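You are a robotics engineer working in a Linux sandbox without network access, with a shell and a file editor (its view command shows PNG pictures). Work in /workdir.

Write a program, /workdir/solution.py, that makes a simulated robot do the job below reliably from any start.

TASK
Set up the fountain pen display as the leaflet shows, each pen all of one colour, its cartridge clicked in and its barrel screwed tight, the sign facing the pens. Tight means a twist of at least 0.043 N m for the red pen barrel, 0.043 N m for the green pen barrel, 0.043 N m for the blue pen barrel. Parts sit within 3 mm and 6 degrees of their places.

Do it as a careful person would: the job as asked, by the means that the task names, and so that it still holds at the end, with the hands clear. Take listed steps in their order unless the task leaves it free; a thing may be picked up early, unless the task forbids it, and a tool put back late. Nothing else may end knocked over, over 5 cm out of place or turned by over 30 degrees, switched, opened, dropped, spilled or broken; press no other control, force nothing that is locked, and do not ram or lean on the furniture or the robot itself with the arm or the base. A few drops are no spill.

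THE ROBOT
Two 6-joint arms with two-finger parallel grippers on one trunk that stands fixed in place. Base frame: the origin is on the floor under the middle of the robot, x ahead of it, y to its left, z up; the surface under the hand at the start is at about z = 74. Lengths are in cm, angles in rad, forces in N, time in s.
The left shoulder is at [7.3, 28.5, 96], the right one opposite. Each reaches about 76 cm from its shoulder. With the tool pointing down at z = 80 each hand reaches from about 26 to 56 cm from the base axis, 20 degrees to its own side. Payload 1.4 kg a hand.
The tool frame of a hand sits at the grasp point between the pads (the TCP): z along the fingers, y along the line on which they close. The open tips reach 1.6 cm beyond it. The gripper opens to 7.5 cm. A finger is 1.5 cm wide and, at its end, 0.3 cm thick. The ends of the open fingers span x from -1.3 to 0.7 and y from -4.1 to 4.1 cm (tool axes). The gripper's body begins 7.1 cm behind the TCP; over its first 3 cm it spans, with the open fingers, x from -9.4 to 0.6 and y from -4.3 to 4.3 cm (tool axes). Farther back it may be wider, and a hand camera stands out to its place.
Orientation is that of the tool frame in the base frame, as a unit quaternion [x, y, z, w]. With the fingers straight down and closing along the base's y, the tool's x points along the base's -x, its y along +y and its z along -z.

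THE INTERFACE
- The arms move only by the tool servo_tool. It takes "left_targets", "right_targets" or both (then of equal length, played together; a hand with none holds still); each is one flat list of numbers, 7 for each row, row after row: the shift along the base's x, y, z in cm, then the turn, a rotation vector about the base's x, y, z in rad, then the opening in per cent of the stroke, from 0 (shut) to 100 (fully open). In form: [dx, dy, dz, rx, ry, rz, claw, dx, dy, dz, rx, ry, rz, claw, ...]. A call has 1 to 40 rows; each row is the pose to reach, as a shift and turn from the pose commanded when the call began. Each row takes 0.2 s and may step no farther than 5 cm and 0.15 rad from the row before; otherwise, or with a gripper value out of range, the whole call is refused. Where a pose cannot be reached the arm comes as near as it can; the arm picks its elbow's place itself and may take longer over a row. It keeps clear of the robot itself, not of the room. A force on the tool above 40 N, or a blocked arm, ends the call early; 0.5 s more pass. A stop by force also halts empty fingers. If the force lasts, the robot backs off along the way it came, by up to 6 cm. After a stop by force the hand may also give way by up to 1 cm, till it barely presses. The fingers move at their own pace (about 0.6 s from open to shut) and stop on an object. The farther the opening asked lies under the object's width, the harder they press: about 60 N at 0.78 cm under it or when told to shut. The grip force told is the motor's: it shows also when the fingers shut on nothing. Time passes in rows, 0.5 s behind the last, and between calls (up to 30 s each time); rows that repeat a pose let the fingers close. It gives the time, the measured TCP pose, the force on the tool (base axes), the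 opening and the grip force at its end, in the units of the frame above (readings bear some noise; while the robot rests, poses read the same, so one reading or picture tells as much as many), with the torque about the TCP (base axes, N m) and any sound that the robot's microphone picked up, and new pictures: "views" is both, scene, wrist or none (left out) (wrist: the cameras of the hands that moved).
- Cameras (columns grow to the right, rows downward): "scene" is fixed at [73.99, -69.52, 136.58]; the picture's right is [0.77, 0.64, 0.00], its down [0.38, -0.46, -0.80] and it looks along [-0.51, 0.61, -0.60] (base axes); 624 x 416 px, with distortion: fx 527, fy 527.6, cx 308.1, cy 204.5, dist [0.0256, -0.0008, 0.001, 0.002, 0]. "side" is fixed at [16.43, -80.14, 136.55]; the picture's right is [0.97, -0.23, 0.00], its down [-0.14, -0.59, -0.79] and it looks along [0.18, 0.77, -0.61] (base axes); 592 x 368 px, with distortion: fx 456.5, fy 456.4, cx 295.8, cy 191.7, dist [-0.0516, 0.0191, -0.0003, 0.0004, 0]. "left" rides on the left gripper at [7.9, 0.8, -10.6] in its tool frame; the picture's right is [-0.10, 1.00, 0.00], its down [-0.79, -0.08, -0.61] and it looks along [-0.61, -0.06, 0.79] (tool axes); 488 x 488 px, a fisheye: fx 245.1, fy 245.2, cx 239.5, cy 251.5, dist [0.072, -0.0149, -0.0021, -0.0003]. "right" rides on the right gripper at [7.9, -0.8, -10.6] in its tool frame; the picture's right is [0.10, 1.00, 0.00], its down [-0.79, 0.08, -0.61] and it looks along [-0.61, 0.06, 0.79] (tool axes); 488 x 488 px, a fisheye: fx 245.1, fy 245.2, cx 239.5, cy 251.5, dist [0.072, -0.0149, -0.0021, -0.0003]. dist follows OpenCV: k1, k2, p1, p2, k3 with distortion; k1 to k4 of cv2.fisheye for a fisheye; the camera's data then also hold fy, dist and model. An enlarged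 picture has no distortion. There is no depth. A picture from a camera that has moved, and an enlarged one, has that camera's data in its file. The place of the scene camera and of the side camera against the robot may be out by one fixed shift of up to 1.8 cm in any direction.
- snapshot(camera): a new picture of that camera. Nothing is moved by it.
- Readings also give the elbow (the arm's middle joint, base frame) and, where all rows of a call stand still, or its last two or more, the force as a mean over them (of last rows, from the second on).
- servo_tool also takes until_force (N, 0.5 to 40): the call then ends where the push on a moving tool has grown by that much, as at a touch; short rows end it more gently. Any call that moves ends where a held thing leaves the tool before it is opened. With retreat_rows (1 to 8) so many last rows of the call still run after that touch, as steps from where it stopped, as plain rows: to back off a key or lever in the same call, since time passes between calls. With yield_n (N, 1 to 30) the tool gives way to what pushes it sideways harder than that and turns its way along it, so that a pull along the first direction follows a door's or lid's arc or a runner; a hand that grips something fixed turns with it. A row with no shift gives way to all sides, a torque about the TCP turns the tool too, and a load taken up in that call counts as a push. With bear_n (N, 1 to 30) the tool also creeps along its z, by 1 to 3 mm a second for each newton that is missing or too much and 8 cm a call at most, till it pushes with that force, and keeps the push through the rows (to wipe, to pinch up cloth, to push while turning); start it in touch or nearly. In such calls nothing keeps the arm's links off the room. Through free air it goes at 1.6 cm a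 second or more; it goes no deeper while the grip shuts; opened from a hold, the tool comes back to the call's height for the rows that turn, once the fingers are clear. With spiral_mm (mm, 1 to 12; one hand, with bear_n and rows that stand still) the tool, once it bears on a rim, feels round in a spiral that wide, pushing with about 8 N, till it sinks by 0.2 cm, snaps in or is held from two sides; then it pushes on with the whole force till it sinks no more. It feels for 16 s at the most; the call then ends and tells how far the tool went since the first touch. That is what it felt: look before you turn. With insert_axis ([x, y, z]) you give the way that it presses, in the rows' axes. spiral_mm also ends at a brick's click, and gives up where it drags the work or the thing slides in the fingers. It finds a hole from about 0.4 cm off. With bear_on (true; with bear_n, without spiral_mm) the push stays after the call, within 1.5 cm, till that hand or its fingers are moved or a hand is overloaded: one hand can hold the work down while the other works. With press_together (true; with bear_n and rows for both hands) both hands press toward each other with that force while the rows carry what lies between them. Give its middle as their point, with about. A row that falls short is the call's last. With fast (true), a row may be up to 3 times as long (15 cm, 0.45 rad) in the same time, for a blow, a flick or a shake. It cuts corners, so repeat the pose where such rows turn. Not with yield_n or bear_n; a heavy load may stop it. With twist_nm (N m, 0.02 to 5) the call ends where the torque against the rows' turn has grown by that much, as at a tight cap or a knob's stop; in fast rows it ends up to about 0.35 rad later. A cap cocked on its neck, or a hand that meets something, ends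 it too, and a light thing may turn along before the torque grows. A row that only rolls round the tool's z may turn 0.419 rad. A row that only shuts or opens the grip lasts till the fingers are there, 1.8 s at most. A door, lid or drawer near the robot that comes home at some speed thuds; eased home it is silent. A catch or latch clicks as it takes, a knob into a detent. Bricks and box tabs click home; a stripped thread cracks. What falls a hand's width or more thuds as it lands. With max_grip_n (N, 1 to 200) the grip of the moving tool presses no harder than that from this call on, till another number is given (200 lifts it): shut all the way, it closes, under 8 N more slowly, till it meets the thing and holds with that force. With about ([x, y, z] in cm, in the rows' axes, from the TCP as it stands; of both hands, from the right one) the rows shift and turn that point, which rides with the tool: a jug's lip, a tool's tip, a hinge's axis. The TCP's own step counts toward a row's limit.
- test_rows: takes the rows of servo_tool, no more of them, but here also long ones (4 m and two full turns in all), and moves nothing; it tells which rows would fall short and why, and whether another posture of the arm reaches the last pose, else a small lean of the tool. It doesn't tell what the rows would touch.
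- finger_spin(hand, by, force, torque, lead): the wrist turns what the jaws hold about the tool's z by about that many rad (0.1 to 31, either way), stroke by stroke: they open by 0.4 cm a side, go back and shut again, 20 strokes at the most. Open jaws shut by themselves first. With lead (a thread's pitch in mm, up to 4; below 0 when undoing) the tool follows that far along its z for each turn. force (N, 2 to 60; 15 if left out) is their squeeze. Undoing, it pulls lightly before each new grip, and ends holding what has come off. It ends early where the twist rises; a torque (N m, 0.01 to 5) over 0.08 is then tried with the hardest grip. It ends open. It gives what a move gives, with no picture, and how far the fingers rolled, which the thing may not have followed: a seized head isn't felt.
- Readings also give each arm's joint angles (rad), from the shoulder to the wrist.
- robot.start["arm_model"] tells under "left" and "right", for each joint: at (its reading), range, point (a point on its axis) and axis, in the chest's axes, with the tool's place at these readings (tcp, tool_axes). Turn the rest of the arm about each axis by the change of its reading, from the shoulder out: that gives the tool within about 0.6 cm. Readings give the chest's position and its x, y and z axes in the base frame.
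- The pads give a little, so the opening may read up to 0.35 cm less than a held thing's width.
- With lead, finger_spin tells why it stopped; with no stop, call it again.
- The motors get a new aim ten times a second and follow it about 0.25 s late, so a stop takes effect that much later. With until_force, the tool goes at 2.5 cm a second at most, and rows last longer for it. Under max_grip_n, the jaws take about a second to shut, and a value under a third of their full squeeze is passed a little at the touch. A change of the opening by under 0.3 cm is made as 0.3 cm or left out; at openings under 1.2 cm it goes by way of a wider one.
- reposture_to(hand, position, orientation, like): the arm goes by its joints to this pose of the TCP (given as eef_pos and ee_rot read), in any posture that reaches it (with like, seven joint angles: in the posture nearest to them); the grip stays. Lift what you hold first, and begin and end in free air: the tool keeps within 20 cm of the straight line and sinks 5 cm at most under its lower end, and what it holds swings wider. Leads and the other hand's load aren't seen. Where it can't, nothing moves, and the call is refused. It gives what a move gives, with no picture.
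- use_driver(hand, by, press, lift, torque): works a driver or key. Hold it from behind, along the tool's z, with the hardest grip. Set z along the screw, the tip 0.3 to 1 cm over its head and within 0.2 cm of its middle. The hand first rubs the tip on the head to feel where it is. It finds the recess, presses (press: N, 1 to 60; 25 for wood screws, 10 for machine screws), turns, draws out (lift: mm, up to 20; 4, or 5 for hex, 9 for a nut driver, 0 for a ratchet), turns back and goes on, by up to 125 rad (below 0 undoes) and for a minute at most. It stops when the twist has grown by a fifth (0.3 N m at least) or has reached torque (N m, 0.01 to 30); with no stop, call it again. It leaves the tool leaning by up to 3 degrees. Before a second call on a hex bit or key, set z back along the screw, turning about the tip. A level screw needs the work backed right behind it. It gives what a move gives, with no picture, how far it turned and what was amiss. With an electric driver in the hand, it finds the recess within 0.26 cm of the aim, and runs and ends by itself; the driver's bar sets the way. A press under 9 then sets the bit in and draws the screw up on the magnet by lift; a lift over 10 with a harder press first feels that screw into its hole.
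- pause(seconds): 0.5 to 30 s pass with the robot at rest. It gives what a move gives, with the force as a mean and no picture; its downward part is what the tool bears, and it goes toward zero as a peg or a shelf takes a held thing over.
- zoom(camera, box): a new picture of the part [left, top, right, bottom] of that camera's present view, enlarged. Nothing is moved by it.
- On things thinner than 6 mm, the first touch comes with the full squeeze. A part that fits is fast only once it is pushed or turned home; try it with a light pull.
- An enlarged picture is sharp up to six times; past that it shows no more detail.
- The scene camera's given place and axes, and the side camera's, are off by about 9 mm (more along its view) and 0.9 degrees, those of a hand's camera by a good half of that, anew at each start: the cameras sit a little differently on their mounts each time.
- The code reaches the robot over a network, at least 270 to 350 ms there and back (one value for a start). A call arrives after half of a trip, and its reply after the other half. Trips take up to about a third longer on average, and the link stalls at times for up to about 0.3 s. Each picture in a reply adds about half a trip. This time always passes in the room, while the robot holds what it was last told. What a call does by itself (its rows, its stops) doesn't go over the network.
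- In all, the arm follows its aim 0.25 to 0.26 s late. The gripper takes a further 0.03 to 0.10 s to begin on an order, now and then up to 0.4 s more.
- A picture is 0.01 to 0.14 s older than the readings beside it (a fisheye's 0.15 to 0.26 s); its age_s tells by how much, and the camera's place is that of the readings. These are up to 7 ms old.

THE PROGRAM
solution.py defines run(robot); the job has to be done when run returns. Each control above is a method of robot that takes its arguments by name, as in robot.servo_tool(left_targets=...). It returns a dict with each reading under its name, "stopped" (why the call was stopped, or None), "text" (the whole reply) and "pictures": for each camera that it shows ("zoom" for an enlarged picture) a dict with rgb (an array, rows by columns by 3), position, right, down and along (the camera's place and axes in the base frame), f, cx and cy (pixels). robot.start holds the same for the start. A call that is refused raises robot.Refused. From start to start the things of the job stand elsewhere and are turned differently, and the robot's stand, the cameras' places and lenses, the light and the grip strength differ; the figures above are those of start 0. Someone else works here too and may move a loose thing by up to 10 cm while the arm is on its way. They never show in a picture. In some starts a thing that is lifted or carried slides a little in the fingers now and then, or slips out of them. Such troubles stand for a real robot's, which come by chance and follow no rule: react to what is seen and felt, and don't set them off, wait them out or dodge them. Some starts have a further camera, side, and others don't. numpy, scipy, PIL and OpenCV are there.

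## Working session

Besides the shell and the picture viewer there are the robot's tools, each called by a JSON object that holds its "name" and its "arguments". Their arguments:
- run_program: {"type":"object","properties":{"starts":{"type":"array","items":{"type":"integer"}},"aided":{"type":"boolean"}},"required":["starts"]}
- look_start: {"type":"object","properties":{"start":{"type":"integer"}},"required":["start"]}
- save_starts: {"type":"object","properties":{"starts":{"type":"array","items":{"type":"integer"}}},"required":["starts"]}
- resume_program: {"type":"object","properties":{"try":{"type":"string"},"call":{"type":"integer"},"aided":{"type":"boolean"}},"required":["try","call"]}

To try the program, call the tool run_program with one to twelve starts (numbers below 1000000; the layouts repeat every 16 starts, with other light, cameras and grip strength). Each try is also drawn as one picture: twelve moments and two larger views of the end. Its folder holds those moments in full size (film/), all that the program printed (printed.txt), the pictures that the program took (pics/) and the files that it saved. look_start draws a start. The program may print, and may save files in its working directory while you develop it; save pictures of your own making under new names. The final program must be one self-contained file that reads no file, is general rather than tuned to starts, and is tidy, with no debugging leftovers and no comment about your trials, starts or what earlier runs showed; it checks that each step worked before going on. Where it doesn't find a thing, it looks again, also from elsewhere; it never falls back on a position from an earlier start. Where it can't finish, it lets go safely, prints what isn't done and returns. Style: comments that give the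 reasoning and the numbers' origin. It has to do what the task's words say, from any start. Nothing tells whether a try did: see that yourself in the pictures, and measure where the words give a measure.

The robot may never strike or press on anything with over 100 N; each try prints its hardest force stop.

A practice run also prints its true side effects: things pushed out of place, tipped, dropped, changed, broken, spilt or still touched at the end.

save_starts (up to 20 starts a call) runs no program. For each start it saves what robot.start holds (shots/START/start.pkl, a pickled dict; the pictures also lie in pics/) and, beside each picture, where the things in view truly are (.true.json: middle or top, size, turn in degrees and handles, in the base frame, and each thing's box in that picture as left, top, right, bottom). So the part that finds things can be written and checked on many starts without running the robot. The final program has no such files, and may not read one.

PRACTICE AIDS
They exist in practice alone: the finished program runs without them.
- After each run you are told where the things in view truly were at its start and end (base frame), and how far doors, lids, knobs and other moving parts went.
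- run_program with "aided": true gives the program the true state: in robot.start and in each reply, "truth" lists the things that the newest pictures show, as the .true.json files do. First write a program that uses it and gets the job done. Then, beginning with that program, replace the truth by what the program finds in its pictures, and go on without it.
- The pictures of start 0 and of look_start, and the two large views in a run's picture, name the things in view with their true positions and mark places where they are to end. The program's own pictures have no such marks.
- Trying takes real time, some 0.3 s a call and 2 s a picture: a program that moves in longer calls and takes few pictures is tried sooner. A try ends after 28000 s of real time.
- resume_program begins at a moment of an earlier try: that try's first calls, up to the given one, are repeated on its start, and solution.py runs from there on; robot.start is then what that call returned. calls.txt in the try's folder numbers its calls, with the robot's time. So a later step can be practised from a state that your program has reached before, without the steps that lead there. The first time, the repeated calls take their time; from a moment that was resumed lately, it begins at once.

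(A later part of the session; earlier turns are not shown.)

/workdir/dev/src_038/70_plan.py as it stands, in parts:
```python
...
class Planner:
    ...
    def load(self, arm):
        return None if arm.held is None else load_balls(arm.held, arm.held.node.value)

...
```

View /workdir/dev/a.png

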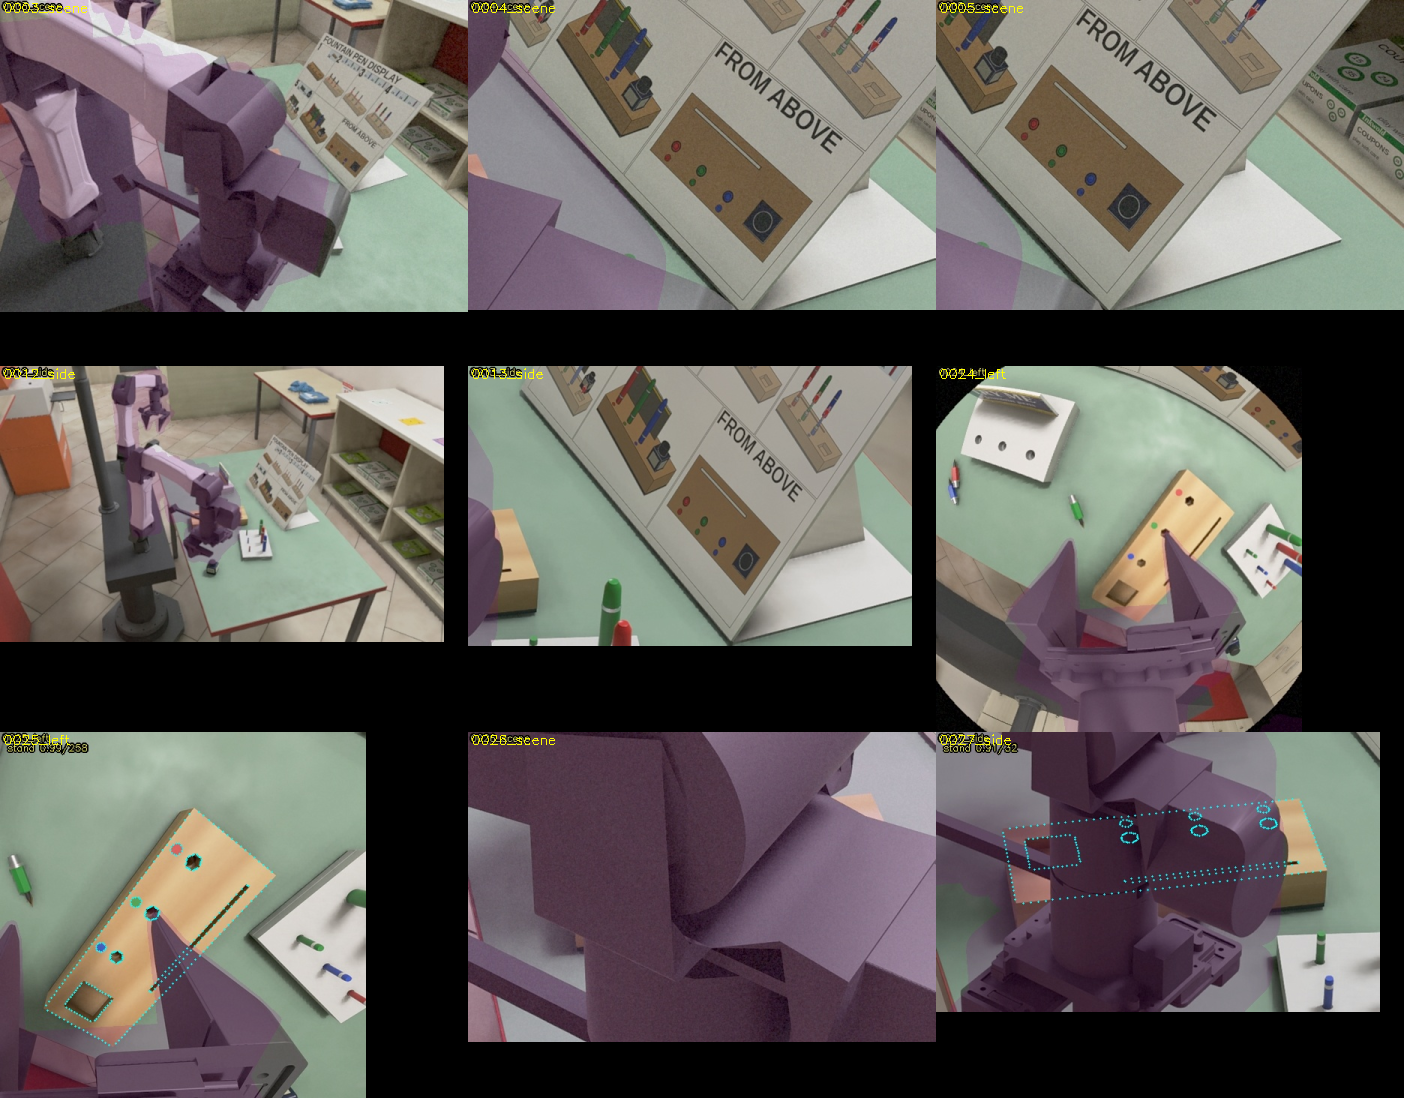

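```bash
cd /workdir && sed -n 1,118p runs/040_start207/log.txt | grep -E "sees|MISSES|=" | cut -c1-150 | sed -n 1,75p; sed -n 150,300p runs/040_start207/log.txt | cut -c1-150
```

```text
  11    8      scene sees leaflet 0.67/72 su 0.0 d [ 0.5 -0.8  2. ] r [ 0.  -0.   0.1]
  14    8      side sees barrel holder 0.87/305 su 0.9 d [ 0.  -3.  -2.3] r [-0.2 -0.3 -0. ]
  19   25      left sees nib holder 1.00/176 su 0.5 d [ 0.1 -0.9  2.2] r [ 0.1 -1.5  0. ]
  25   33      left sees stand 0.99/258 su 0.9 d [-0.   0.5 -1.2] r [ 0.2  0.5 -0. ]
  27   33      side sees stand 0.91/32 su 0.6 d [ 3.5 -2.8  3.8] r [-0.   0.   1.9]
  28   33      scene sees barrel holder 0.83/33 su 0.5 d [ 1.  -1.3 -0.7] r [ 0.  -0.   0.2]
  29   33      side sees barrel holder 0.92/215 su 0.3 d [-0. -0. -0.] r [-0. -0. -0.]
  31   41       left sees stand 1.00/318 su 2.0 d [1.3 3.5 3.1] r [ 0.4  0.1 -0.3]
  31   41      left sees barrel holder 0.94/187 su 1.2 d [-0.8 -0.  -0.1] r [-0.1 -0.1 -0.2]
  32   41      left sees barrel holder 0.89/186 su 1.0 d [-0.  -0.  -0.1] r [-0. -0. -0.]
  32   41      left sees stand 1.00/318 su 0.4 d [0. 0. 0.] r [ 0. -0.  0.]
  34   47       left sees nib holder 0.98/194 su 1.6 d [-0.5  2.8  1.4] r [ 0.4  0.  -0.1]
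  34   47      left sees stand 1.00/315 su 2.4 d [ 1.2 -2.7 -0.2] r [-0.3 -0.2 -0.1]
  34   47      left sees barrel holder 0.92/193 su 1.1 d [ 0.1  0.1 -0.3] r [-0.  -0.1  0. ]
  35   47      left sees nib holder 0.97/194 su 4.7 d [0.2 0.2 1.3] r [-0.1 -0.1  0. ]
  37   54       left sees nib holder 1.00/171 su 1.7 d [-1.9  2.2  1. ] r [0.3 0.3 0. ]
  37   54      left sees stand 0.99/72 su 1.1 d [-0.1 -0.4  0.9] r [-0.1  0.1 -0. ]
  38   54      left sees nib holder 1.00/172 su 3.9 d [0.4 0.1 0.8] r [-0.1 -0.1  0. ]
  40   61       left sees stand 1.00/280 su 2.1 d [0.8 0.4 0.7] r [ 0.  -0.3 -0. ]
  40   61      left sees nib holder 0.97/227 su 1.2 d [-0.3 -0.8  0.1] r [-0.1 -0.1 -0. ]
  40   61      left sees barrel holder 0.90/212 su 1.6 d [-0.4  0.7 -0.2] r [ 0.  -0.1  0. ]
  41   61      left sees nib holder 1.00/106 su 1.9 d [ 0.2  0.1 -0. ] r [-0. -0.  0.]
  41   61      left sees barrel holder 0.84/79 su 0.6 d [-0.  0.  0.] r [0. 0. 0.]
  41   61      left sees stand 0.95/294 su 2.3 d [0.2 0.1 0.1] r [-0. -0.  0.]
  44   72       right sees stand 1.00/298 su 1.3 d [-4.7  6.6  8.6] r [-0.8 -0.7  0.3]
  44   72      right sees barrel holder 0.91/179 su 0.8 d [ 0.  -0.2  0.6] r [0.1 0.2 0. ]
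  44   72      right sees nib holder 0.95/84 su 1.4 d [-0.2 -0.4  0.7] r [ 0.  -0.1 -0. ]
  45   72      right MISSES nib holder 0.59/22
  45   72      right MISSES barrel holder 0.22/23
  45   72      right sees stand 0.99/305 su 0.4 d [0.6 1.7 0.4] r [-0.2 -0.   0.1]
  47   78       right sees barrel holder 0.88/192 su 1.4 d [-2.2  1.3  2.3] r [ 0.1 -0.2 -0.1]
  47   78      right sees stand 1.00/18 su 0.5 d [-0.7  0.   0.8] r [ 0.  -0.  -0.1]
  48   78      right sees barrel holder 0.91/208 su 1.7 d [0.2 0.  0.3] r [-0.1  0.1  0. ]
  50   80       right sees barrel holder 0.86/201 su 1.5 d [1.3 0.9 0.4] r [ 0.2  0.1 -0. ]
  50   80      right sees stand 1.00/23 su 0.6 d [0.1 0.1 0.2] r [-0.  0. -0.]
  51   80      right sees barrel holder 0.93/208 su 2.4 d [0.2 0.1 0.3] r [-0.  0.  0.]
  53   90       right sees stand 1.00/298 su 1.3 d [0.  0.1 0.9] r [-0.1  0.1  0.3]
  53   90      right sees nib holder 0.98/191 su 1.7 d [ 0.2 -0.9  0. ] r [ 0.  -0.2 -0. ]
  54   90      right sees nib holder 0.99/184 su 0.6 d [0.1 0.  0. ] r [ 0. -0.  0.]
  54   90      right sees stand 1.00/318 su 1.3 d [ 0.1  0.1 -0. ] r [-0.  0. -0.]
  58   98      scene sees bottle 0.67/108 su 0.4 d [0.  1.6 1.3] r [ 0.1 -0.  -0. ]
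  62  112      left sees red nib unit 0.99/91 su 0.6 d [1.6 0.  0.1] r [ 0.7 -0.5  0.6]
  63  112      left sees green nib unit 0.84/129 su 0.9 d [-0.  -0.  -0.1] r [-0.3 -0.4  0. ]
  64  112      left sees blue nib unit 1.00/77 su 0.7 d [-0.6 -0.1  0.3] r [-0.4  0.   1.3]
  64  112    = stand [41.26 -8.18 78.01] yaw 173.2 lean 0.0 None
  64  112    = nib holder [49.3  21.06 77.8 ] yaw -87.1 lean 0.1 None
  64  112    = barrel holder [ 51.22 -28.66  75.99] yaw -103.8 lean 0.1 None
  64  112    = leaflet [70.14 30.24 74.  ] yaw -92.8 lean 0.0 None
  64  112    = sign [52.8  21.24 76.8 ] yaw -87.1 lean 3.0 nib holder
  64  112    = bottle [ 53.   -42.92  74.  ] yaw 38.5 lean 0.0 None
  64  112    = red nib unit [38.02 33.01 74.74] yaw -63.6 lean 89.8 None
  64  112    = green nib unit [40.76  6.45 74.76] yaw -225.9 lean 89.5 None
  64  112    = blue nib unit [34.3  32.91 74.73] yaw -50.4 lean 90.0 None
  64  112    = red cartridge [ 47.07 -32.99  76.9 ] yaw -103.8 lean 0.1 barrel holder
  64  112    = green cartridge [ 49.55 -22.89  76.89] yaw -103.8 lean 0.1 barrel holder
  64  112    = blue cartridge [ 48.31 -27.94  76.89] yaw -103.8 lean 0.1 barrel holder
  64  112    = red barrel [ 54.14 -29.37  80.19] yaw -103.8 lean 0.1 barrel holder
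  64  112    = green barrel [ 55.38 -24.32  80.18] yaw -103.8 lean 0.1 barrel holder
  64  112    = blue barrel [ 52.9  -34.42  80.19] yaw -103.8 lean 0.1 barrel holder
  64  112    = left offsets [ 2.5   0.21  0.15  2.46 -0.47 -1.79] sd [1.55 0.36 0.69 0.7  0.19 0.19] foot [ -0.46   0.06  -0.45   1.59 -16.68   6.29] 
  80  163         right 12 rows at [35.9  5.6 87.8] miss mm [-0.3 -1.8 -1.3] q [-3 -5  6  8 -1 -1]
  81  163         right roll -0.9
  81  163         right sees red nib unit 0.94/109 su 1.6 d [-1.2  1.4  0.7] r [ 0.   0.2 -0. ]
  82  164       !! servo_tool None right hand out of reach, approached as far as the arm can: row 2 (row 2: joint 4 at its end (1 is at the shoulder);
  82  164       STOCK right
  82  164   TROUBLE the right arm has no room
  82  164   > recover red nib unit 1
  82  164    > free_hands red nib unit
  82  164     > back_off right
  85  170        right 13 rows at [34.7 -0.1 91.9] miss mm [ 1.7 -1.7  6.1] q [-14 -12  -1  -6 -21  11]
  85  170     > back_off left
  88  174        left 10 rows at [37.8 10.  92.6] miss mm [-1.7  0.2 -4.5] q [-1  4 13 -8  0 -3]
  88  174    > track stand
  89  174       scene MISSES stand 0.22/238
  91  174       scene sees stand 0.88/267 su 4.2 d [-0.  -8.  -6.5] r [-0.6  0.4  0. ]
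  91  174    > track nib holder
  92  174       scene MISSES nib holder 0.34/212
  94  174       search scene nib holder none
  95  174       search scene nib holder none
  96  174       side sees nib holder 0.97/207 su 0.8 d [ 0.1 -0.3 -0.4] r [-0.1  0.  -0. ]
  96  174    > track barrel holder
  97  174       scene MISSES barrel holder 0.35/198
  99  174       search scene barrel holder none
 100  174       scene sees barrel holder 0.89/213 su 2.6 d [ 0.3 -2.1 -0.6] r [-0.2 -0.2  0. ]
 101  174      left sees nib holder 0.99/69 su 0.7 d [0.5 0.  0.1] r [-0.  0.  0.]
 101  174      left sees red nib unit 0.80/93 su 0.2 d [ 0.  -0.   0.1] r [-0. -0.  0.]
 101  174   > install red nib unit
 101  174    > fetch red nib unit
 101  174     > hand_over left red nib unit {(<sol.Grip object at 0x7ff0bd6cc590>, 2): np.float64(1.0896142272061065), (<sol.Grip object at 0x7ff0bd6c
 103  194        right 30 rows at [ 23.  -49.9  99.2] miss mm [0.2 0.7 2.1] q [ 16   6 -14  16  19  -7]
 104  195      ANCHOR right False [ 1.3 -0.3 -0.4] [ 8  7 -6  2  6 -6]
 105  197        left 4 rows at [44.2 10.  88.4] miss mm [1.7 0.3 4.1] q [  0  -4 -12   9  -5   2]
 106  197        left sees nib holder 1.00/89 su 1.4 d [ 0.4  0.4 -0.2] r [ 0.1  0.  -0. ]
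 106  197        left sees red nib unit 0.81/93 su 0.3 d [ 0.  -0.1  0.1] r [-0.1 -0.1  0. ]
 109  210        right 31 rows at [42.   1.8 89.4] miss mm [-0.   0.4  2. ] q [  2 -11   1  12   6   2]
 110  210        left sees nib holder 1.00/91 su 1.5 d [-0.1 -0.1  0. ] r [ 0.  0. -0.]
 110  210        left sees red nib unit 0.81/93 su 0.2 d [ 0.  -0.1  0.1] r [-0.  -0.1  0. ]
 111  210        right sees nib holder 1.00/39 su 1.3 d [-3.  -1.3 -0.5] r [ 0.4  0.1 -0.1]
 111  210        right roll 0.3
 111  210        right sees red nib unit 0.92/113 su 1.0 d [ 0.7 -0.4  0.4] r [ 0.  0. -0.]
 111  210      > close_in right  [-0.22 -1.56  0.25]  0.15
 112  214         right 8 rows at [42.7  5.5 88.4] miss mm [ 0.1 -1.7 -1.5] q [ -5   9   3 -15  -8  -8]
 113  214         right sees nib holder 1.00/40 su 1.6 d [0.2 0.8 1.1] r [-0.  -0.   0.2]
 113  214         right roll -0.7
 113  214         right sees red nib unit 0.94/112 su 0.9 d [-0.1  0.2 -0.2] r [0. 0. 0.]
 114  216         right 7 rows at [42.6  5.8 88.5] miss mm [-0.9  1.1  0.4] q [ 3 -1  0 -1  2  3]
 115  216         right sees nib holder 1.00/41 su 0.7 d [-0.1  0.   0. ] r [ 0. -0.  0.]
 115  216         right roll -0.2
 115  216         right sees red nib unit 0.93/112 su 1.0 d [-0.1 -0.1 -0.1] r [-0. -0. -0.]
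 116  219         right 7 rows at [42.6  5.6 88.5] miss mm [-0.4 -1.2 -0.3] q [-1 -2  5 -2  1  0]
 117  219         right sees nib holder 1.00/40 su 0.6 d [-0.2 -0.   0. ] r [ 0. -0.  0.]
 117  219         right roll 0.1
 117  219         right sees red nib unit 0.92/112 su 1.3 d [-0.1 -0.1 -0.1] r [0. 0. 0.]
 117  219      > close_in right  [-0.25 -1.7   0.27]  0.12
 118  222         right 7 rows at [42.8  6.8 88.3] miss mm [-0.   0.1  0.1] q [-1  0 -2  2 -5 -2]
 119  222         right sees nib holder 1.00/46 su 1.0 d [-0.2  0.   0.1] r [ 0. -0.  0.]
 119  222         right roll 0.3
 119  222         right sees red nib unit 0.89/112 su 1.7 d [-0.  -0.2 -0. ] r [-0. -0. -0.]
 119  222      > shut_on right red nib unit grip(tilt 20 w 1.11 span 1.11 c 0.0)
 120  225         right grip (0, 45) -> gap 0.95 force 41.2
 120  225      > let_go left 1.00
 121  227         left grip (2.15,) -> gap 2.16 force 0.1
 122  230        left 11 rows at [45.  11.2 93.1] miss mm [-1.   0.2 -1.5] q [ 0 -1  9 -4  1  0]
 123  230        right sees nib holder 1.00/46 su 1.0 d [0.  0.1 0.1] r [ 0. -0.  0.]
 123  230        right sees red nib unit 0.80/93 su 0.7 d [ 0.2 -0.4  0.2] r [-0.8  0.5 -0.1]
 123  230    > set_in right red nib unit
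 124  235       left 19 rows at [23.  49.8 99.1] miss mm [ 0.4 -2.   1.4] q [-4  3 -7 12  2 -6]
 125  243       right 29 rows at [53.4 -7.8 87.4] miss mm [-0.6  0.7  1.4] q [ 1 -5  5 -2 -3  0]
 126  243       right MISSES stand 0.02/59
 126  243       right sees red nib unit 0.95/99 su 0.1 d [-0. -0.  0.] r [0. 0. 0.]
 127  243       right sees nib holder 0.99/101 su 1.6 d [ 0.7  4.1 -0.8] r [0.2 0.3 0. ]
 127  243       right MISSES barrel holder 0.67/47
 127  243       right MISSES stand 0.22/198
 127  243       right sees red nib unit 0.90/89 su 0.8 d [-0.1 -0.  -0. ] r [-0.   0.   0.1]
 127  243   TROUBLE the stand is not where it was
 127  243   > recover red nib unit 2
 127  243    > free_hands None
 127  243     > back_off right
 130  249        right 11 rows at [52.1 -8.9 91.3] miss mm [ 0.1 -0.5 -5.9] q [  0  19 -12   8   3  -1]
 130  249     > lay_down right
 131  253        right 16 rows at [ 38.  -34.9  82.1] miss mm [ 0.5 -1.2  3.1] q [ -1 -14   3  -1   2  -5]
 132  253        right MISSES stand 0.31/166
 132  253        right MISSES barrel holder 0.26/58
 132  253        right sees red nib unit 0.89/100 su 1.5 d [ 0.  -0.7  0.3] r [-0.1  0.2  0. ]
 133  257        right 12 rows at [ 37.9 -34.9  77.8] miss mm [-1.1 -0.2  2.4] q [ -4  -3   0  14  -5 -10]
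 133  257      > let_go right
 134  258         right grip (2.3499999999999996,) -> gap 2.35 force 0.0
 134  258      > rise right red nib unit
 135  261         right 8 rows at [ 37.7 -34.9  81.5] miss mm [-1.3  0.3 -1.1] q [-2  5  1  3 -2 -5]
 135  261      > find [red nib unit]
 136  265         right 12 rows at [ 23.  -50.   98.8] miss mm [ 0.   0.2 -2.1] q [ -3  -2  11 -10  -5  -1]
 139  265         side sees red nib unit 0.85/127 su 0.8 d [-0.3 -1.1  1.5] r [-0.3 -0.3 -0.2]
 139  265    > track stand
 142  265       side MISSES stand 0.12/85
 144  265       search side stand none
 144  265    > track nib holder
 147  265       side sees nib holder 1.00/22 su 0.5 d [0. 0. 0.] r [-0.  0. -0.]
 147  265    > track barrel holder
 148  265       scene sees barrel holder 0.79/35 su 0.3 d [-0. -0. -0.] r [-0. -0.  0.]
 148  265    > sees red nib unit
 148  265     > go_and_see right [ 37.74 -31.39  74.75]
 149  276        right 13 rows at [ 39.4 -31.2  81.6] miss mm [ 1.5 -1.4  2.9] q [-2 -8 -2  1  5  3]
 150  276       right roll -0.9
 150  276       right sees red nib unit 0.93/91 su 1.3 d [ 0.9 -0.1  0.4] r [0.1 0.1 0.2]
 150  276   > install red nib unit
 150  276    > fetch red nib unit
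 150  276     > pick right red nib unit grip(tilt -90 w 1.26 span 1.26 c 0.0) 2.76
 150  276      > reach_for right red nib unit grip(tilt -90 w 1.26 span 1.26 c 0.0) 2.76
 151  284         right 17 rows at [ 37.9 -30.5  81. ] miss mm [ 0.8 -0.5 -0.9] q [ 2  7 -4 -1  8  2]
 152  284         right roll -2.0
 152  284         right sees red nib unit 0.83/91 su 2.5 d [ 0.8 -0.8 -0.5] r [ 0.7 -0.9 -0. ]
 152  284       > close_in right  [0.  0.  1.6]  0.25
 153  287          right 9 rows at [ 37.8 -30.4  77.8] miss mm [0.2 0.8 2.1] q [ 2 -8  1  3  0  1]
 154  287          right roll -1.0
 154  287          right sees red nib unit 0.88/133 su 2.1 d [ 0.  -0.2 -0.5] r [ 0.2 -0.7  0.1]
 155  290         right 7 rows at [ 37.7 -30.5  75.7] miss mm [-0.5 -0.1  4.5] q [  0 -16   2  13   0  -3]
 155  290      > shut_on right red nib unit grip(tilt -90 w 1.26 span 1.26 c 0.0)
 156  292         right grip (0, 45) -> gap 1.34 force 41.1
 157  295        right 9 rows at [ 37.5 -30.6  79.7] miss mm [-2.4  0.  -3.7] q [ 2 11  2 -1  1  2]
 158  295        right roll 2.0
 158  295        right sees red nib unit 0.87/107 su 1.8 d [ 0.2 -2.4 -0.1] r [-0.2 -1.5 -0. ]
 158  295     > hand_over right red nib unit {(<sol.Grip object at 0x7ff0c21e7770>, 0): np.float64(1.2787707988628396), (<sol.Grip object at 0x7ff0c21
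 159  302        right 20 rows at [44.1 -0.1 88.3] miss mm [ 0.6 -1.2  2.5] q [ -1 -14  10  -5   9   2]
 160  302        right sees nib holder 0.90/132 su 2.5 d [5.  0.4 0.3] r [0.1 0.4 0.2]
 160  302        right sees red nib unit 0.87/106 su 0.5 d [ 0.1 -0.2  0.1] r [-0.1 -0.4 -0. ]
 162  312        left 25 rows at [35.4  0.9 90.3] miss mm [2.1 0.5 0.3] q [  7  -5 -10  26   6  -4]
 163  312        right sees nib holder 0.92/140 su 0.7 d [-0.1  0.   0.1] r [-0. -0. -0.]
 163  312        right sees red nib unit 0.89/106 su 0.4 d [ 0.  -0.2  0.1] r [-0.  -0.3 -0.1]
 164  312        left MISSES stand 0.27/83
 164  312        left sees barrel holder 0.87/41 su 1.6 d [ 1.2  0.2 -0.4] r [ 0.  -0.1  0.3]
 164  312        left roll -0.6
 164  312        left sees red nib unit 0.94/118 su 1.3 d [-0.4  0.2  0.3] r [-0.   0.5 -0.1]
 164  312      > close_in left  [-1.41  0.31  0.69]  0.15
 165  316         left 9 rows at [38.5  0.2 88.6] miss mm [-2.1  0.9  0.4] q [ -5  -4   4   7 -10   0]
 166  316         left MISSES stand 0.11/68
 166  316         left sees barrel holder 0.92/50 su 2.1 d [-3.   0.2  0.9] r [-0.2  0.2  0.4]
 166  316         left roll -0.2
 166  316         left sees red nib unit 0.89/118 su 2.0 d [-0.5 -0.2 -0.4] r [-0.   0.  -0.1]
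 167  319         left 8 rows at [38.7  0.1 88.6] miss mm [-0.5  0.2  0. ] q [ -1   2   5 -12  -2   1]
 168  319         left MISSES stand 0.24/66
 168  319         left sees barrel holder 0.95/49 su 1.1 d [ 0.2  0.  -0.1] r [-0.  -0.   0.1]
 168  319         left roll -0.2
 168  319         left sees red nib unit 0.91/118 su 0.8 d [-0.  -0.1 -0.2] r [-0.   0.  -0.1]
 169  322         left 7 rows at [38.7  0.2 88.5] miss mm [-0.9  1.6 -0.8] q [ 0 -1 10 -9  0  7]
 170  322         left MISSES stand 0.30/66
 170  322         left sees barrel holder 0.85/54 su 0.8 d [ 0.  0. -0.] r [-0.  -0.   0.1]
 170  322         left roll 0.0
 170  322         left sees red nib unit 0.92/118 su 1.3 d [-0.1 -0.1 -0.2] r [-0. -0. -0.]
 171  325         left 7 rows at [38.8  0.1 88.5] miss mm [ 0.2  0.3 -0.3] q [ 1  2  2 -8  1  2]
 172  325         left MISSES stand 0.28/67
 172  325         left sees barrel holder 0.93/51 su 0.7 d [-0.1  0.   0. ] r [-0.  0.  0.]
```

```bash
cd /workdir && python - <<'E'
import glob,json
for d in sorted(glob.glob('runs/0[34]*_start*')):
    out=[]
    for n in('scene','side'):
        f=sorted(glob.glob(d+'/pics/*_%s.json'%n))
        if f:
            j=json.load(open(f[0])); out.append((n,[round(v) for v in j['position']]))
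    if d[5:8] in('032','033','038','040'): print(d[5:],out)
E
```

```text
032_start114 [('scene', [43, 84, 152]), ('side', [100, 64, 152])]
032_start116 [('scene', [64, 46, 157]), ('side', [-26, -65, 217])]
032_start118 [('scene', [40, -86, 140]), ('side', [7, 39, 168])]
032_start119 [('scene', [107, -86, 168]), ('side', [-39, -154, 222])]
032_start124 [('scene', [29, -61, 163]), ('side', [98, 21, 163])]
032_start126 [('scene', [24, 68, 138]), ('side', [30, -86, 141])]
032_start129 [('scene', [23, -63, 162]), ('side', [-9, 101, 213])]
032_start130 [('scene', [0, 70, 200]), ('side', [104, -4, 172])]
032_start134 [('scene', [39, -87, 138]), ('side', [115, -91, 157])]
032_start135 [('scene', [33, -84, 135]), ('side', [88, -67, 144])]
032_start140 [('scene', [30, -67, 158]), ('side', [104, 31, 158])]
032_start142 [('scene', [12, -83, 191]), ('side', [122, -9, 191])]
033_start145 [('scene', [85, -54, 152]), ('side', [21, 13, 181])]
033_start146 [('scene', [7, 72, 154]), ('side', [55, -57, 168])]
033_start147 [('scene', [66, -79, 146]), ('side', [23, 58, 147])]
033_start148 [('scene', [6, -44, 165]), ('side', [8, 81, 226])]
033_start149 [('scene', [28, 100, 150]), ('side', [102, 35, 133])]
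033_start150 [('scene', [31, -71, 157]), ('side', [84, 52, 157])]
033_start151 [('scene', [27, 51, 157]), ('side', [89, -53, 158])]
033_start152 [('scene', [31, 58, 161]), ('side', [80, -59, 156])]
033_start155 [('scene', [2, -47, 165]), ('side', [102, 52, 137])]
033_start156 [('scene', [30, -70, 156]), ('side', [95, 63, 137])]
033_start157 [('scene', [93, 49, 139]), ('side', [-41, 97, 196])]
033_start158 [('scene', [110, -11, 154]), ('side', [-8, -122, 204])]
038_start160 [('scene', [50, 55, 156]), ('side', [14, 7, 179])]
038_start161 [('scene', [63, -64, 161]), ('side', [1, 43, 161])]
038_start162 [('scene', [92, 46, 170]), ('side', [-14, -48, 199])]
038_start163 [('scene', [104, -73, 182]), ('side', [4, -48, 164])]
038_start166 [('scene', [22, -60, 165]), ('side', [102, -62, 141])]
038_start167 [('scene', [92, -58, 151]), ('side', [-24, -153, 232])]
038_start169 [('scene', [15, -109, 152]), ('side', [112, 8, 137])]
038_start172 [('scene', [98, -60, 146]), ('side', [-4, -113, 210])]
038_start174 [('scene', [18, -71, 156]), ('side', [112, 21, 143])]
038_start175 [('scene', [95, 29, 150]), ('side', [-39, -105, 189])]
038_start182 [('scene', [33, -62, 164]), ('side', [14, -148, 175])]
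038_start188 [('scene', [23, -70, 154]), ('side', [107, -58, 138])]
040_start192 [('scene', [65, -73, 140]), ('side', [-27, -176, 206])]
040_start193 [('scene', [11, -47, 168]), ('side', [15, 42, 168])]
040_start195 [('scene', [66, -76, 150]), ('side', [22, 57, 148])]
040_start196 [('scene', [74, 52, 148]), ('side', [4, -69, 107])]
040_start197 [('scene', [101, 13, 156]), ('side', [-27, -66, 179])]
040_start199 [('scene', [14, 43, 168]), ('side', [8, -67, 197])]
040_start200 [('scene', [38, 58, 161]), ('side', [105, 11, 152])]
040_start202 [('scene', [76, -46, 166]), ('side', [-2, -30, 166])]
040_start203 [('scene', [101, 39, 142]), ('side', [18, 65, 135])]
040_start205 [('scene', [117, -80, 153]), ('side', [-47, 69, 209])]
040_start206 [('scene', [25, -77, 151]), ('side', [62, 65, 142])]
040_start207 [('scene', [21, -74, 138]), ('side', [4, -135, 179])]
```

```bash
cd /workdir && for s in 193 195 196 197 202; do echo "== $s"; grep -n -B7 "TROUBLE.*cannot reach" runs/040_start$s/log.txt | grep -v "sees stand\|holder" | cut -c1-150; done
```

```text
== 193
135-  59  125        left roll -29.6
136-  59  125        left sees red nib unit 0.87/83 su 0.6 d [ 0.   0.2 -0.2] r [ 0.   0.2 -0. ]
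138-  60  125        right roll -30.0
139-  60  125        right sees red nib unit 0.84/65 su 1.4 d [-0.7 -0.4  1. ] r [-0. -0.  0.]
140-  60  125      > close_in right  [-0.89 -1.23 -0.52]  0.15
141:  60  125   TROUBLE the right arm cannot reach along its way
--
172-  79  168        right 32 rows at [36.1  1.2 89.2] miss mm [ 0.6 -1.3  2.3] q [ -3 -11   3   7   1   0]
175-  80  168        left sees red nib unit 0.87/89 su 0.3 d [0.1 0.1 0. ] r [-0.2  0.   0. ]
176-  81  168        right roll -30.5
177-  81  168        right sees red nib unit 0.83/116 su 0.8 d [-1.6 -0.5 -0.3] r [-0.   0.2  0.3]
178-  81  168      > close_in right  [-0.36 -1.54 -0.26]  0.15
179:  81  168   TROUBLE the right arm cannot reach along its way
== 195
207-  94  190         left sees green nib unit 0.92/62 su 1.1 d [-5.8 -2.3 -1.5] r [ 2.8  0.3 -0.1]
209-  95  190         scene roll 1.6
210-  95  190         scene sees green nib unit 0.89/47 su 1.2 d [-0.2 -1.5 -0.4] r [-0.3 -0.1 -0.2]
212-  96  190         side roll 6.2
213-  96  190         side sees green nib unit 0.83/36 su 1.3 d [-1.2 -0.8  3.1] r [-4.  -2.9 -0.3]
214:  96  190   TROUBLE the left arm cannot reach along its way
== 196
860- 379  669        left 19 rows at [41.3  8.6 91.5] miss mm [-0.3  0.8  0.8] q [  1 -14  15 -19  -4  -3]
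862- 380  669        right MISSES red cartridge 0.52/61
863- 381  669        left sees red cartridge 0.69/63 su 1.1 d [ 2.4 -3.4 -4.7] r [ 1.  -0.3 -0.3]
864- 381  669      > close_in left  [0.5  1.25 0.86]  0.15
865- 382  673         left 9 rows at [39.9  5.3 89.8] miss mm [ 0.7  0.2 -1.5] q [ 0  6 -6  4 -4 -1]
866- 383  673         left sees red cartridge 0.82/47 su 1.7 d [-1.3 -0.5  0.9] r [-0.  -0.1  0.1]
867: 383  673   TROUBLE the left arm cannot reach along its way
== 197
1561- 725 1527    > press_in left sign
1562- 725 1527     > push_home left sign
1563- 726 1531        left 4 rows at [55.7  5.8 83.2] miss mm [ 0.3 -0.9 -2. ] q [-3  7 -8  0 -6 -3]
1564- 727 1532        left 4 rows at [55.7  5.6 83.4] miss mm [-0.1 -1.5  1.8] q [-1  1 -8  5  5  0]
1565- 727 1532     > let_go left
1566- 728 1534        left grip (1.69,) -> gap 1.70 force 0.1
1567- 728 1534     > rise left sign
1568: 728 1534   TROUBLE the left arm cannot reach along its way
== 202
453- 221  398        right roll -12.2
454- 221  398        right sees blue nib unit 0.98/59 su 2.2 d [-0.2  0.1 -0.1] r [ 0.3  0.4 -0.1]
455- 221  398      > close_in right  [-0.11 -1.58  0.21]  0.15
456- 222  402         right 9 rows at [35.5  5.8 82.6] miss mm [-1.2 -0.6 -1.7] q [ -2 -16   2  41  -8  -9]
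458- 223  402         right roll -0.8
459- 223  402         right sees blue nib unit 0.84/72 su 2.0 d [-0.1  0.   0.1] r [0.3 0.2 0.2]
460: 223  402   TROUBLE the right arm cannot reach along its way
--
1314- 585 1054     > reach_for left green barrel grip(tilt 20 w 1.55 span 1.55 c 0.0) 2.95
1315- 586 1060        left 19 rows at [53.5 10.9 93.7] miss mm [16.7 -6.2 -2.3] q [   3  -48  113 -135    4    5]
1318- 587 1060        left sees green nib unit 0.93/14 su 0.6 d [0.7 0.2 0.3] r [-0.8  0.5 -0.1]
1319- 587 1060        left sees green barrel 0.98/89 su 0.4 d [-0.2 -0.5  0.6] r [-0.3 -1.  -0.1]
1320- 587 1060      > close_in left  [0.  0.  1.6]  0.23
1321: 587 1060   TROUBLE the left arm cannot reach along its way
```

```bash
cd /workdir && grep -nE "TROUBLE|CHECKPOINT|OFF|ANCHOR|offsets" runs/040_start199/log.txt | cut -c1-190
```

```text
99:  41   73    = left offsets [ 4.14  0.22  0.33 -2.83  1.13  0.83] sd [1.54 0.41 0.59 0.62 0.22 0.24] foot [ -1.41  -0.91   0.11  -1.23 -13.78   5.93] cap 0.130 sd 0.17
100:  41   73    = right offsets [ 1.65  0.21  1.34 -0.   -0.92  0.98] sd [1.79 0.38 0.74 0.79 0.18 0.24] foot [ 0.04 -0.96  0.45 -1.8  -8.31 -6.15] cap 0.130 sd 0.17
101:  41   73  CHECKPOINT 0 41
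280: 122  225      OFF red nib unit aside 0.01 height 0.01 + 0.00 lean 0.3
281: 122  225  CHECKPOINT 1 122
400: 179  330      OFF green nib unit aside 0.02 height -0.01 + 0.00 lean 0.1
401: 179  330  CHECKPOINT 2 179
612: 274  506      OFF blue nib unit aside 0.00 height -0.02 + 0.00 lean 0.1
613: 274  506  CHECKPOINT 3 274
903: 388  664   TROUBLE the red cartridge does not go into its place
1089: 467  764      OFF red cartridge aside 0.01 height -0.01 + 0.01 lean 1.2
1090: 467  764  CHECKPOINT 4 467
1176: 501  816   TROUBLE the right hand does not get to where it aims
1422: 605  953      OFF green cartridge aside 0.00 height 0.06 + -0.01 lean 0.5
1423: 605  953  CHECKPOINT 5 605
1437: 610  967   TROUBLE something is in the way of the right hand
1546: 655 1027   TROUBLE the right hand does not get to where it aims
1616: 683 1057   TROUBLE the right hand does not get to where it aims
1745: 744 1177      OFF blue cartridge aside 0.03 height 0.01 + 0.02 lean 0.5
1746: 744 1177  CHECKPOINT 6 744
1915: 807 1286      OFF red barrel aside 0.05 height -0.05 + -0.01 lean 0.1
2030: 891 1522     OFF red barrel aside 0.03 height -0.35 + -0.01 lean 0.2
2032: 891 1522  CHECKPOINT 7 891
2053: 901 1547   TROUBLE something is in the way of the right hand
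2186: 946 1613   TROUBLE the right hand does not get to where it aims
2228: 969 1657   TROUBLE the green barrel is not where it was
2243: 978 1674      ANCHOR left False [-0.2  3.4  0.8] [ 7 -4  0  9  4  5]
2504:1088 1878      OFF green barrel aside 0.04 height -0.11 + 0.01 lean 0.8
2583:1145 2064     OFF green barrel aside 0.00 height -0.31 + -0.00 lean 0.6
2585:1145 2064  CHECKPOINT 8 1145
2752:1199 2155      OFF blue barrel aside 0.01 height -0.07 + 0.01 lean 0.1
2829:1253 2341     OFF blue barrel aside 0.01 height -0.33 + -0.00 lean 0.3
2831:1253 2341  CHECKPOINT 9 1253
2838:1255 2352       ANCHOR left False [-1.4 -1.1  3.3] [ -4 -15  14  -5  -9  -9]
2910:1285 2403   TROUBLE the right hand does not get to where it aims
3064:1362 2518      OFF sign aside 0.04 height -0.05 + 0.00 lean 0.1
3065:1362 2518  CHECKPOINT 10 1362
3154:1408 2589      OFF bottle aside 0.03 height 0.03 + 0.00 lean 0.2
3155:1408 2589  CHECKPOINT 11 1408
3204:1423 2604    = left offsets [ 3.23  1.38 -0.08 -2.82  1.64  0.67] sd [0.78 0.24 0.21 0.16 0.1  0.1 ] foot [ -1.33  -0.65   0.27   5.42 -25.06   6.23] cap 0.177 sd 0.08
3205:1423 2604    = right offsets [ 4.03  0.76 -0.15  1.08 -1.15  1.08] sd [1.99 0.22 0.18 0.13 0.08 0.08] foot [  0.2   -1.09   0.01  -1.19 -13.44  -5.34] cap 0.130 sd 0.36
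```

```bash
cd /workdir && wc -l src/*.py && cat src/75_look.py
```

```text
   150 src/10_geom.py
    88 src/20_kin.py
   314 src/30_vision.py
    85 src/35_belief.py
   155 src/38_hand.py
   430 src/40_things.py
   257 src/50_arm.py
   311 src/60_world.py
   342 src/70_plan.py
   254 src/75_look.py
   418 src/80_skills.py
   190 src/85_job.py
  2994 total


# ----------------------------------------------------------------------------------------------
# Getting about and finding things.
# ----------------------------------------------------------------------------------------------


class Lookout:
    def __init__(self, robot):
        self.world = World(robot)
        self.planner, self.colours_known = Planner(self.world), False

    def way(self, arm, angles):
        stops = self.planner.route(arm, angles)
        return np.vstack([arm.sweep(a, b) for a, b in zip(stops, stops[1:])])

    def travel(self, arm, angles):
        arm.follow(self.way(arm, angles))
        # Far from its limits, the arm is sure to keep its posture when it is sent to a pose.
        if arm.adrift and arm.solve(arm.chain.fk(angles))[1] > 0.15:
            arm.anchor(angles)
        # The arm is so soft that what holds it up seldom stops the call. By itself it lags 2 cm at most.
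        if norm((arm.pose() - arm.chain.fk(angles))[:3, 3]) > 4:
            raise Trouble(f"something is in the way of the {arm.name} arm")

    @staticmethod
    def parking(arm):
        """Out to its own side, where it hides little and is out of the other arm's way."""
        side = np.sign(arm.chain.base[1, 3])
        return arm.solve(placed(aimed(0.9 * side, 0), (23, 50 * side, 99)))[0]

    def parked(self, arm):
        return np.abs(self.parking(arm) - arm.angles()).max() < 0.15

    def park(self, arm):
        if not self.parked(arm):
            self.travel(arm, self.parking(arm))

    def nearest_arms(self, point):
        return sorted(self.world.arms, key=lambda arm: norm(arm.chain.base[:3, 3] - point))

    def go_and_see(self, arm, point, **options):
        """Point the hand's camera at a place. False if the arm cannot."""
        self.park(self.world.other(arm))
        angles = self.planner.viewpoint(arm, point, **options)
        if angles is not None:
            self.travel(arm, angles)
        return angles is not None

    def look(self, eye, things, points=None, margin=1.0):
        """Take an enlarged picture and learn from it. Tells for each thing whether it was seen."""
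        world = self.world
        view = world.picture(eye, things[-1].corners() if points is None else points, margin)
        if eye in world.arms:
            world.see_fingers(eye, view)
        for block in world.blocks():
            if block not in things:
                world.observe(eye, view, block, 0.8, widen=False)
        return [world.observe(eye, view, thing) for thing in things]

    def seen_anyhow(self, part):
        """Whether a hand still feels a part, or a fixed camera sees it and none misses it."""
        if part.parent in self.world.arms and part.parent.gap > 0.15:
            return True
        seen = [self.look(eye, [part], margin=3.0)[0] for eye in self.world.fixed]
        return True in seen and False not in seen

    def sees(self, part):
        """Whether a part is where it is believed to be."""
        for arm in self.nearest_arms(part.middle()):
            if self.go_and_see(arm, part.middle(), ignore=[part], distance=18):
                if isinstance(part.parent, Thing):
                    self.recognise(arm, self.world.picture(arm), part.parent.block())
                seen = self.look(arm, [part], margin=4)[0]
                if seen:
                    return True
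                if seen is False:
                    break
        return self.seen_anyhow(part)

    def stands(self, part):
        """Whether a lost part stands in its seat after all, on the rim of that, or still in its holder."""
        world, last, known = self.world, (part.parent, part.node.value), part.known
        places = [(part.base, part.seat), (part.base, shift(z=part.entry) @ part.seat), part.home]
        for parent, T in filter(None, places):
            world.put(part, parent, T, variances(0.04, 0.04, 0.3, 0.02, 0.02, 0.03))
            if self.sees(part):
                return True
        world.put(part, *last, variances(1, 1, 1, 0.2, 0.2, 0.2))
        part.known = known
        return False

    def spot(self, eye, view, thing):
        """Search a whole picture for a thing, and make sure of it in an enlarged one.
        A rod may have fallen on a block."""
        world = self.world
        for block in [None] + (world.blocks() if isinstance(thing, Rod) else []):
            for x, y, yaw, _ in world.candidates(eye, view, thing, 2, block):
                T = shift(z=top_of(block) - TABLE) @ thing.resting(x, y, yaw)
                corners = np.vstack([apply(T @ local, box_corners(low, high)) for local, low, high in thing.boxes])
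                if world.locate(eye, world.picture(eye, corners, 3.0), thing, block):
                    return True
        return False

    def find(self, things):
        """Find things anywhere on the table: from the fixed cameras, then with the hands'.
        What is not found is left unknown."""
        world, missing = self.world, [thing for thing in things if thing.patches]
        last = [(*thing.middle()[:2], TABLE) for thing in things if thing.known]
        for thing in things:
            thing.known = False

        def search(eye):
            view = world.picture(eye)
            for thing in list(missing):
                if self.spot(eye, view, thing):
                    missing.remove(thing)
                    self.furnish(thing)
            return not missing

        for arm in world.arms:
            self.park(arm)
        if any(search(eye) for eye in world.fixed):
            return
        # What they cannot see lies behind something, so the hands look down from all over.
        places = np.array(last + [(x, y, TABLE) for x in (58, 36) for y in (24, 42, 6, -12, -30, -45)])
        for place in sorted(places, key=lambda place: min([norm(place - point) for point in last], default=0)):
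            arm = self.nearest_arms(place)[0]
            if self.go_and_see(arm, place, distance=24, lowest=90, steep=True) and search(arm):
                return

    def furnish(self, holder):
        """What stands in a holder is known as soon as the holder is."""
        world = self.world
        if holder is world.nib_holder and not world.sign.known:
            world.sign.home = holder, holder.SIGN
            world.put(world.sign, *world.sign.home, variances(0.05, 0.05, 0.03, 0.03, 0.005, 0.005))
        if holder is world.barrel_holder and not world.barrels["red"].known:
            self.set_out(world.barrels, COLOURS)
            self.set_out(world.cartridges, COLOURS)

    def set_out(self, parts, order):
        holder = self.world.barrel_holder
        for colour, x in zip(order, holder.PLACES):
            part = parts[colour]
            part.home = holder, shift(x, *part.in_holder)
            self.world.put(part, *part.home, variances(0.03, 0.03, 0.02, 0.012, 0.012, 0.1))

    def read_colours(self, eye):
        """Which way round the barrel holder stands, and which colour where in it. False if the
        picture leaves a doubt."""
        world, holder = self.world, self.world.barrel_holder
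        view = world.picture(eye, np.vstack([holder.corners(), holder.middle() + 9 * EZ]))
        if not world.observe(eye, view, holder):
            return False
        for _ in range(2):
            clear = all([self.vote(eye, view, parts) for parts in (world.barrels, world.cartridges)])
            fits = [world.fit(eye, view, rod, False) for rod in (*world.barrels.values(), *world.cartridges.values())]
            if clear and sum(fit.agree > 0.6 for fit in fits) >= 4:
                return True
            world.turn_round(holder)
        return False

    def vote(self, eye, view, parts):
        """Set a row of rods out by the shades at their places. Tells whether those are clear."""
        world, holder, rod, votes = self.world, self.world.barrel_holder, parts["red"], []
        for x in holder.PLACES:
            points = np.add((x, *rod.in_holder), np.outer(np.linspace(0.35, 0.7, 8) * rod.length, EZ))
            shades = view.shades(view.pixels(apply(inv(eye.camera()) @ holder.pose(), points)), world.table_colour[eye])
            votes.append({colour: int(np.sum(shades == SHADES.index(colour))) for colour in COLOURS})
        tally = sorted((sum(vote[colour] for vote, colour in zip(votes, order)), order)
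                       for order in itertools.permutations(COLOURS))
        self.set_out(parts, tally[-1][1])
        return tally[-1][0] >= tally[-2][0] + 5

    def recognise(self, eye, view, block):
        """Learn from a known block how a camera stands, however far out that is."""
        world = self.world
        if world.observe(eye, view, block, 0.85, widen=False):
            return True
        fit = world.search(eye, view, block, 0.8)
        if fit is None:
            return False
        if world.surprise(eye, block, fit) > 6 and eye in world.arms:
            if self.track(block):
                return self.recognise(eye, view, block)
            eye.unsettle(0.7)
        if world.surprise(eye, block, fit) > 6:
            return False
        world.learn(eye, block, fit)
        return True

    def track(self, block):
        """The blocks are loose. If a fixed camera misses one, it is found anew; tells whether it had moved."""
        world, before = self.world, block.pose()
        for eye in world.fixed:
            if world.observe(eye, world.picture(eye, block.corners(), 3), block, 0.7):
                break
            if self.spot(eye, world.picture(eye), block):
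                break
        # The barrel holder's plate looks the same either way round.
        if block is world.barrel_holder and block.pose()[:3, 0] @ before[:3, 0] < 0:
            world.turn_round(block)
        return norm(gap_between(before, block.pose()) * (1, 1, 1, 0, 0, 10)) > 1

    def calibrate(self, arm):
        """The joints read some degrees wrong. Views of the blocks from four sides tell by how much."""
        world, sides = self.world, []
        holders = sorted((world.nib_holder, world.barrel_holder), key=lambda h: norm(h.middle() - arm.chain.base[:3, 3]))
        for turn in range(8):
            target = holders[0] if turn in (1, 2, 5) else world.stand
            if not self.go_and_see(arm, target.middle(), ignore=[target], distance=26 + 2 * turn % 6, unlike=sides,
                                   lowest=93, bent=len(sides) < 3):
                continue
            view = world.picture(arm)
            world.see_fingers(arm, view)
            if self.recognise(arm, view, target):
                for block in (world.stand, *holders):
                    if block is not target:
                        world.observe(arm, view, block, 0.85, widen=False)
                self.look(arm, [target])
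                if target is world.barrel_holder and not self.colours_known:
                    self.colours_known = self.read_colours(arm)
                sides.append(unit(target.middle() - arm.camera()[:3, 3]))
            if len(sides) == 4:
                return
        if not sides:
            raise Trouble(f"the {arm.name} hand's camera does not find the stand")

    def survey(self):
        world = self.world
        for arm in world.arms:
            world.see_fingers(arm, arm.lens)
        # Till all is found, the hands keep above the tallest part and short of the leaflet.
        self.planner.unexplored = [(HERE, (60, -70, TABLE), (90, 70, 101)), (HERE, (14, -70, TABLE), (90, 70, 85))]
        blocks = [world.stand, world.barrel_holder, world.nib_holder]
        self.find(blocks + [world.leaflet])
        for block in blocks:
            if not block.known:
                raise Trouble(f"cannot find the {block.name}")
        if world.leaflet.known:
            del self.planner.unexplored[0]
        for eye in world.fixed:
            self.recognise(eye, world.picture(eye, world.stand.corners(), 5), world.stand)
        self.colours_known = any(self.read_colours(eye) for eye in world.fixed)
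        for arm in world.arms:
            self.calibrate(arm)
        for arm in self.nearest_arms(world.barrel_holder.middle()) * 2:
            if not self.colours_known and self.go_and_see(arm, world.barrel_holder.middle(), ignore=world.things):
                self.colours_known = self.read_colours(arm)
        if not self.colours_known:
            raise Trouble("cannot tell the colours in the barrel holder")
        self.find([world.bottle, *world.nibs.values()])
        self.planner.unexplored.pop()
```

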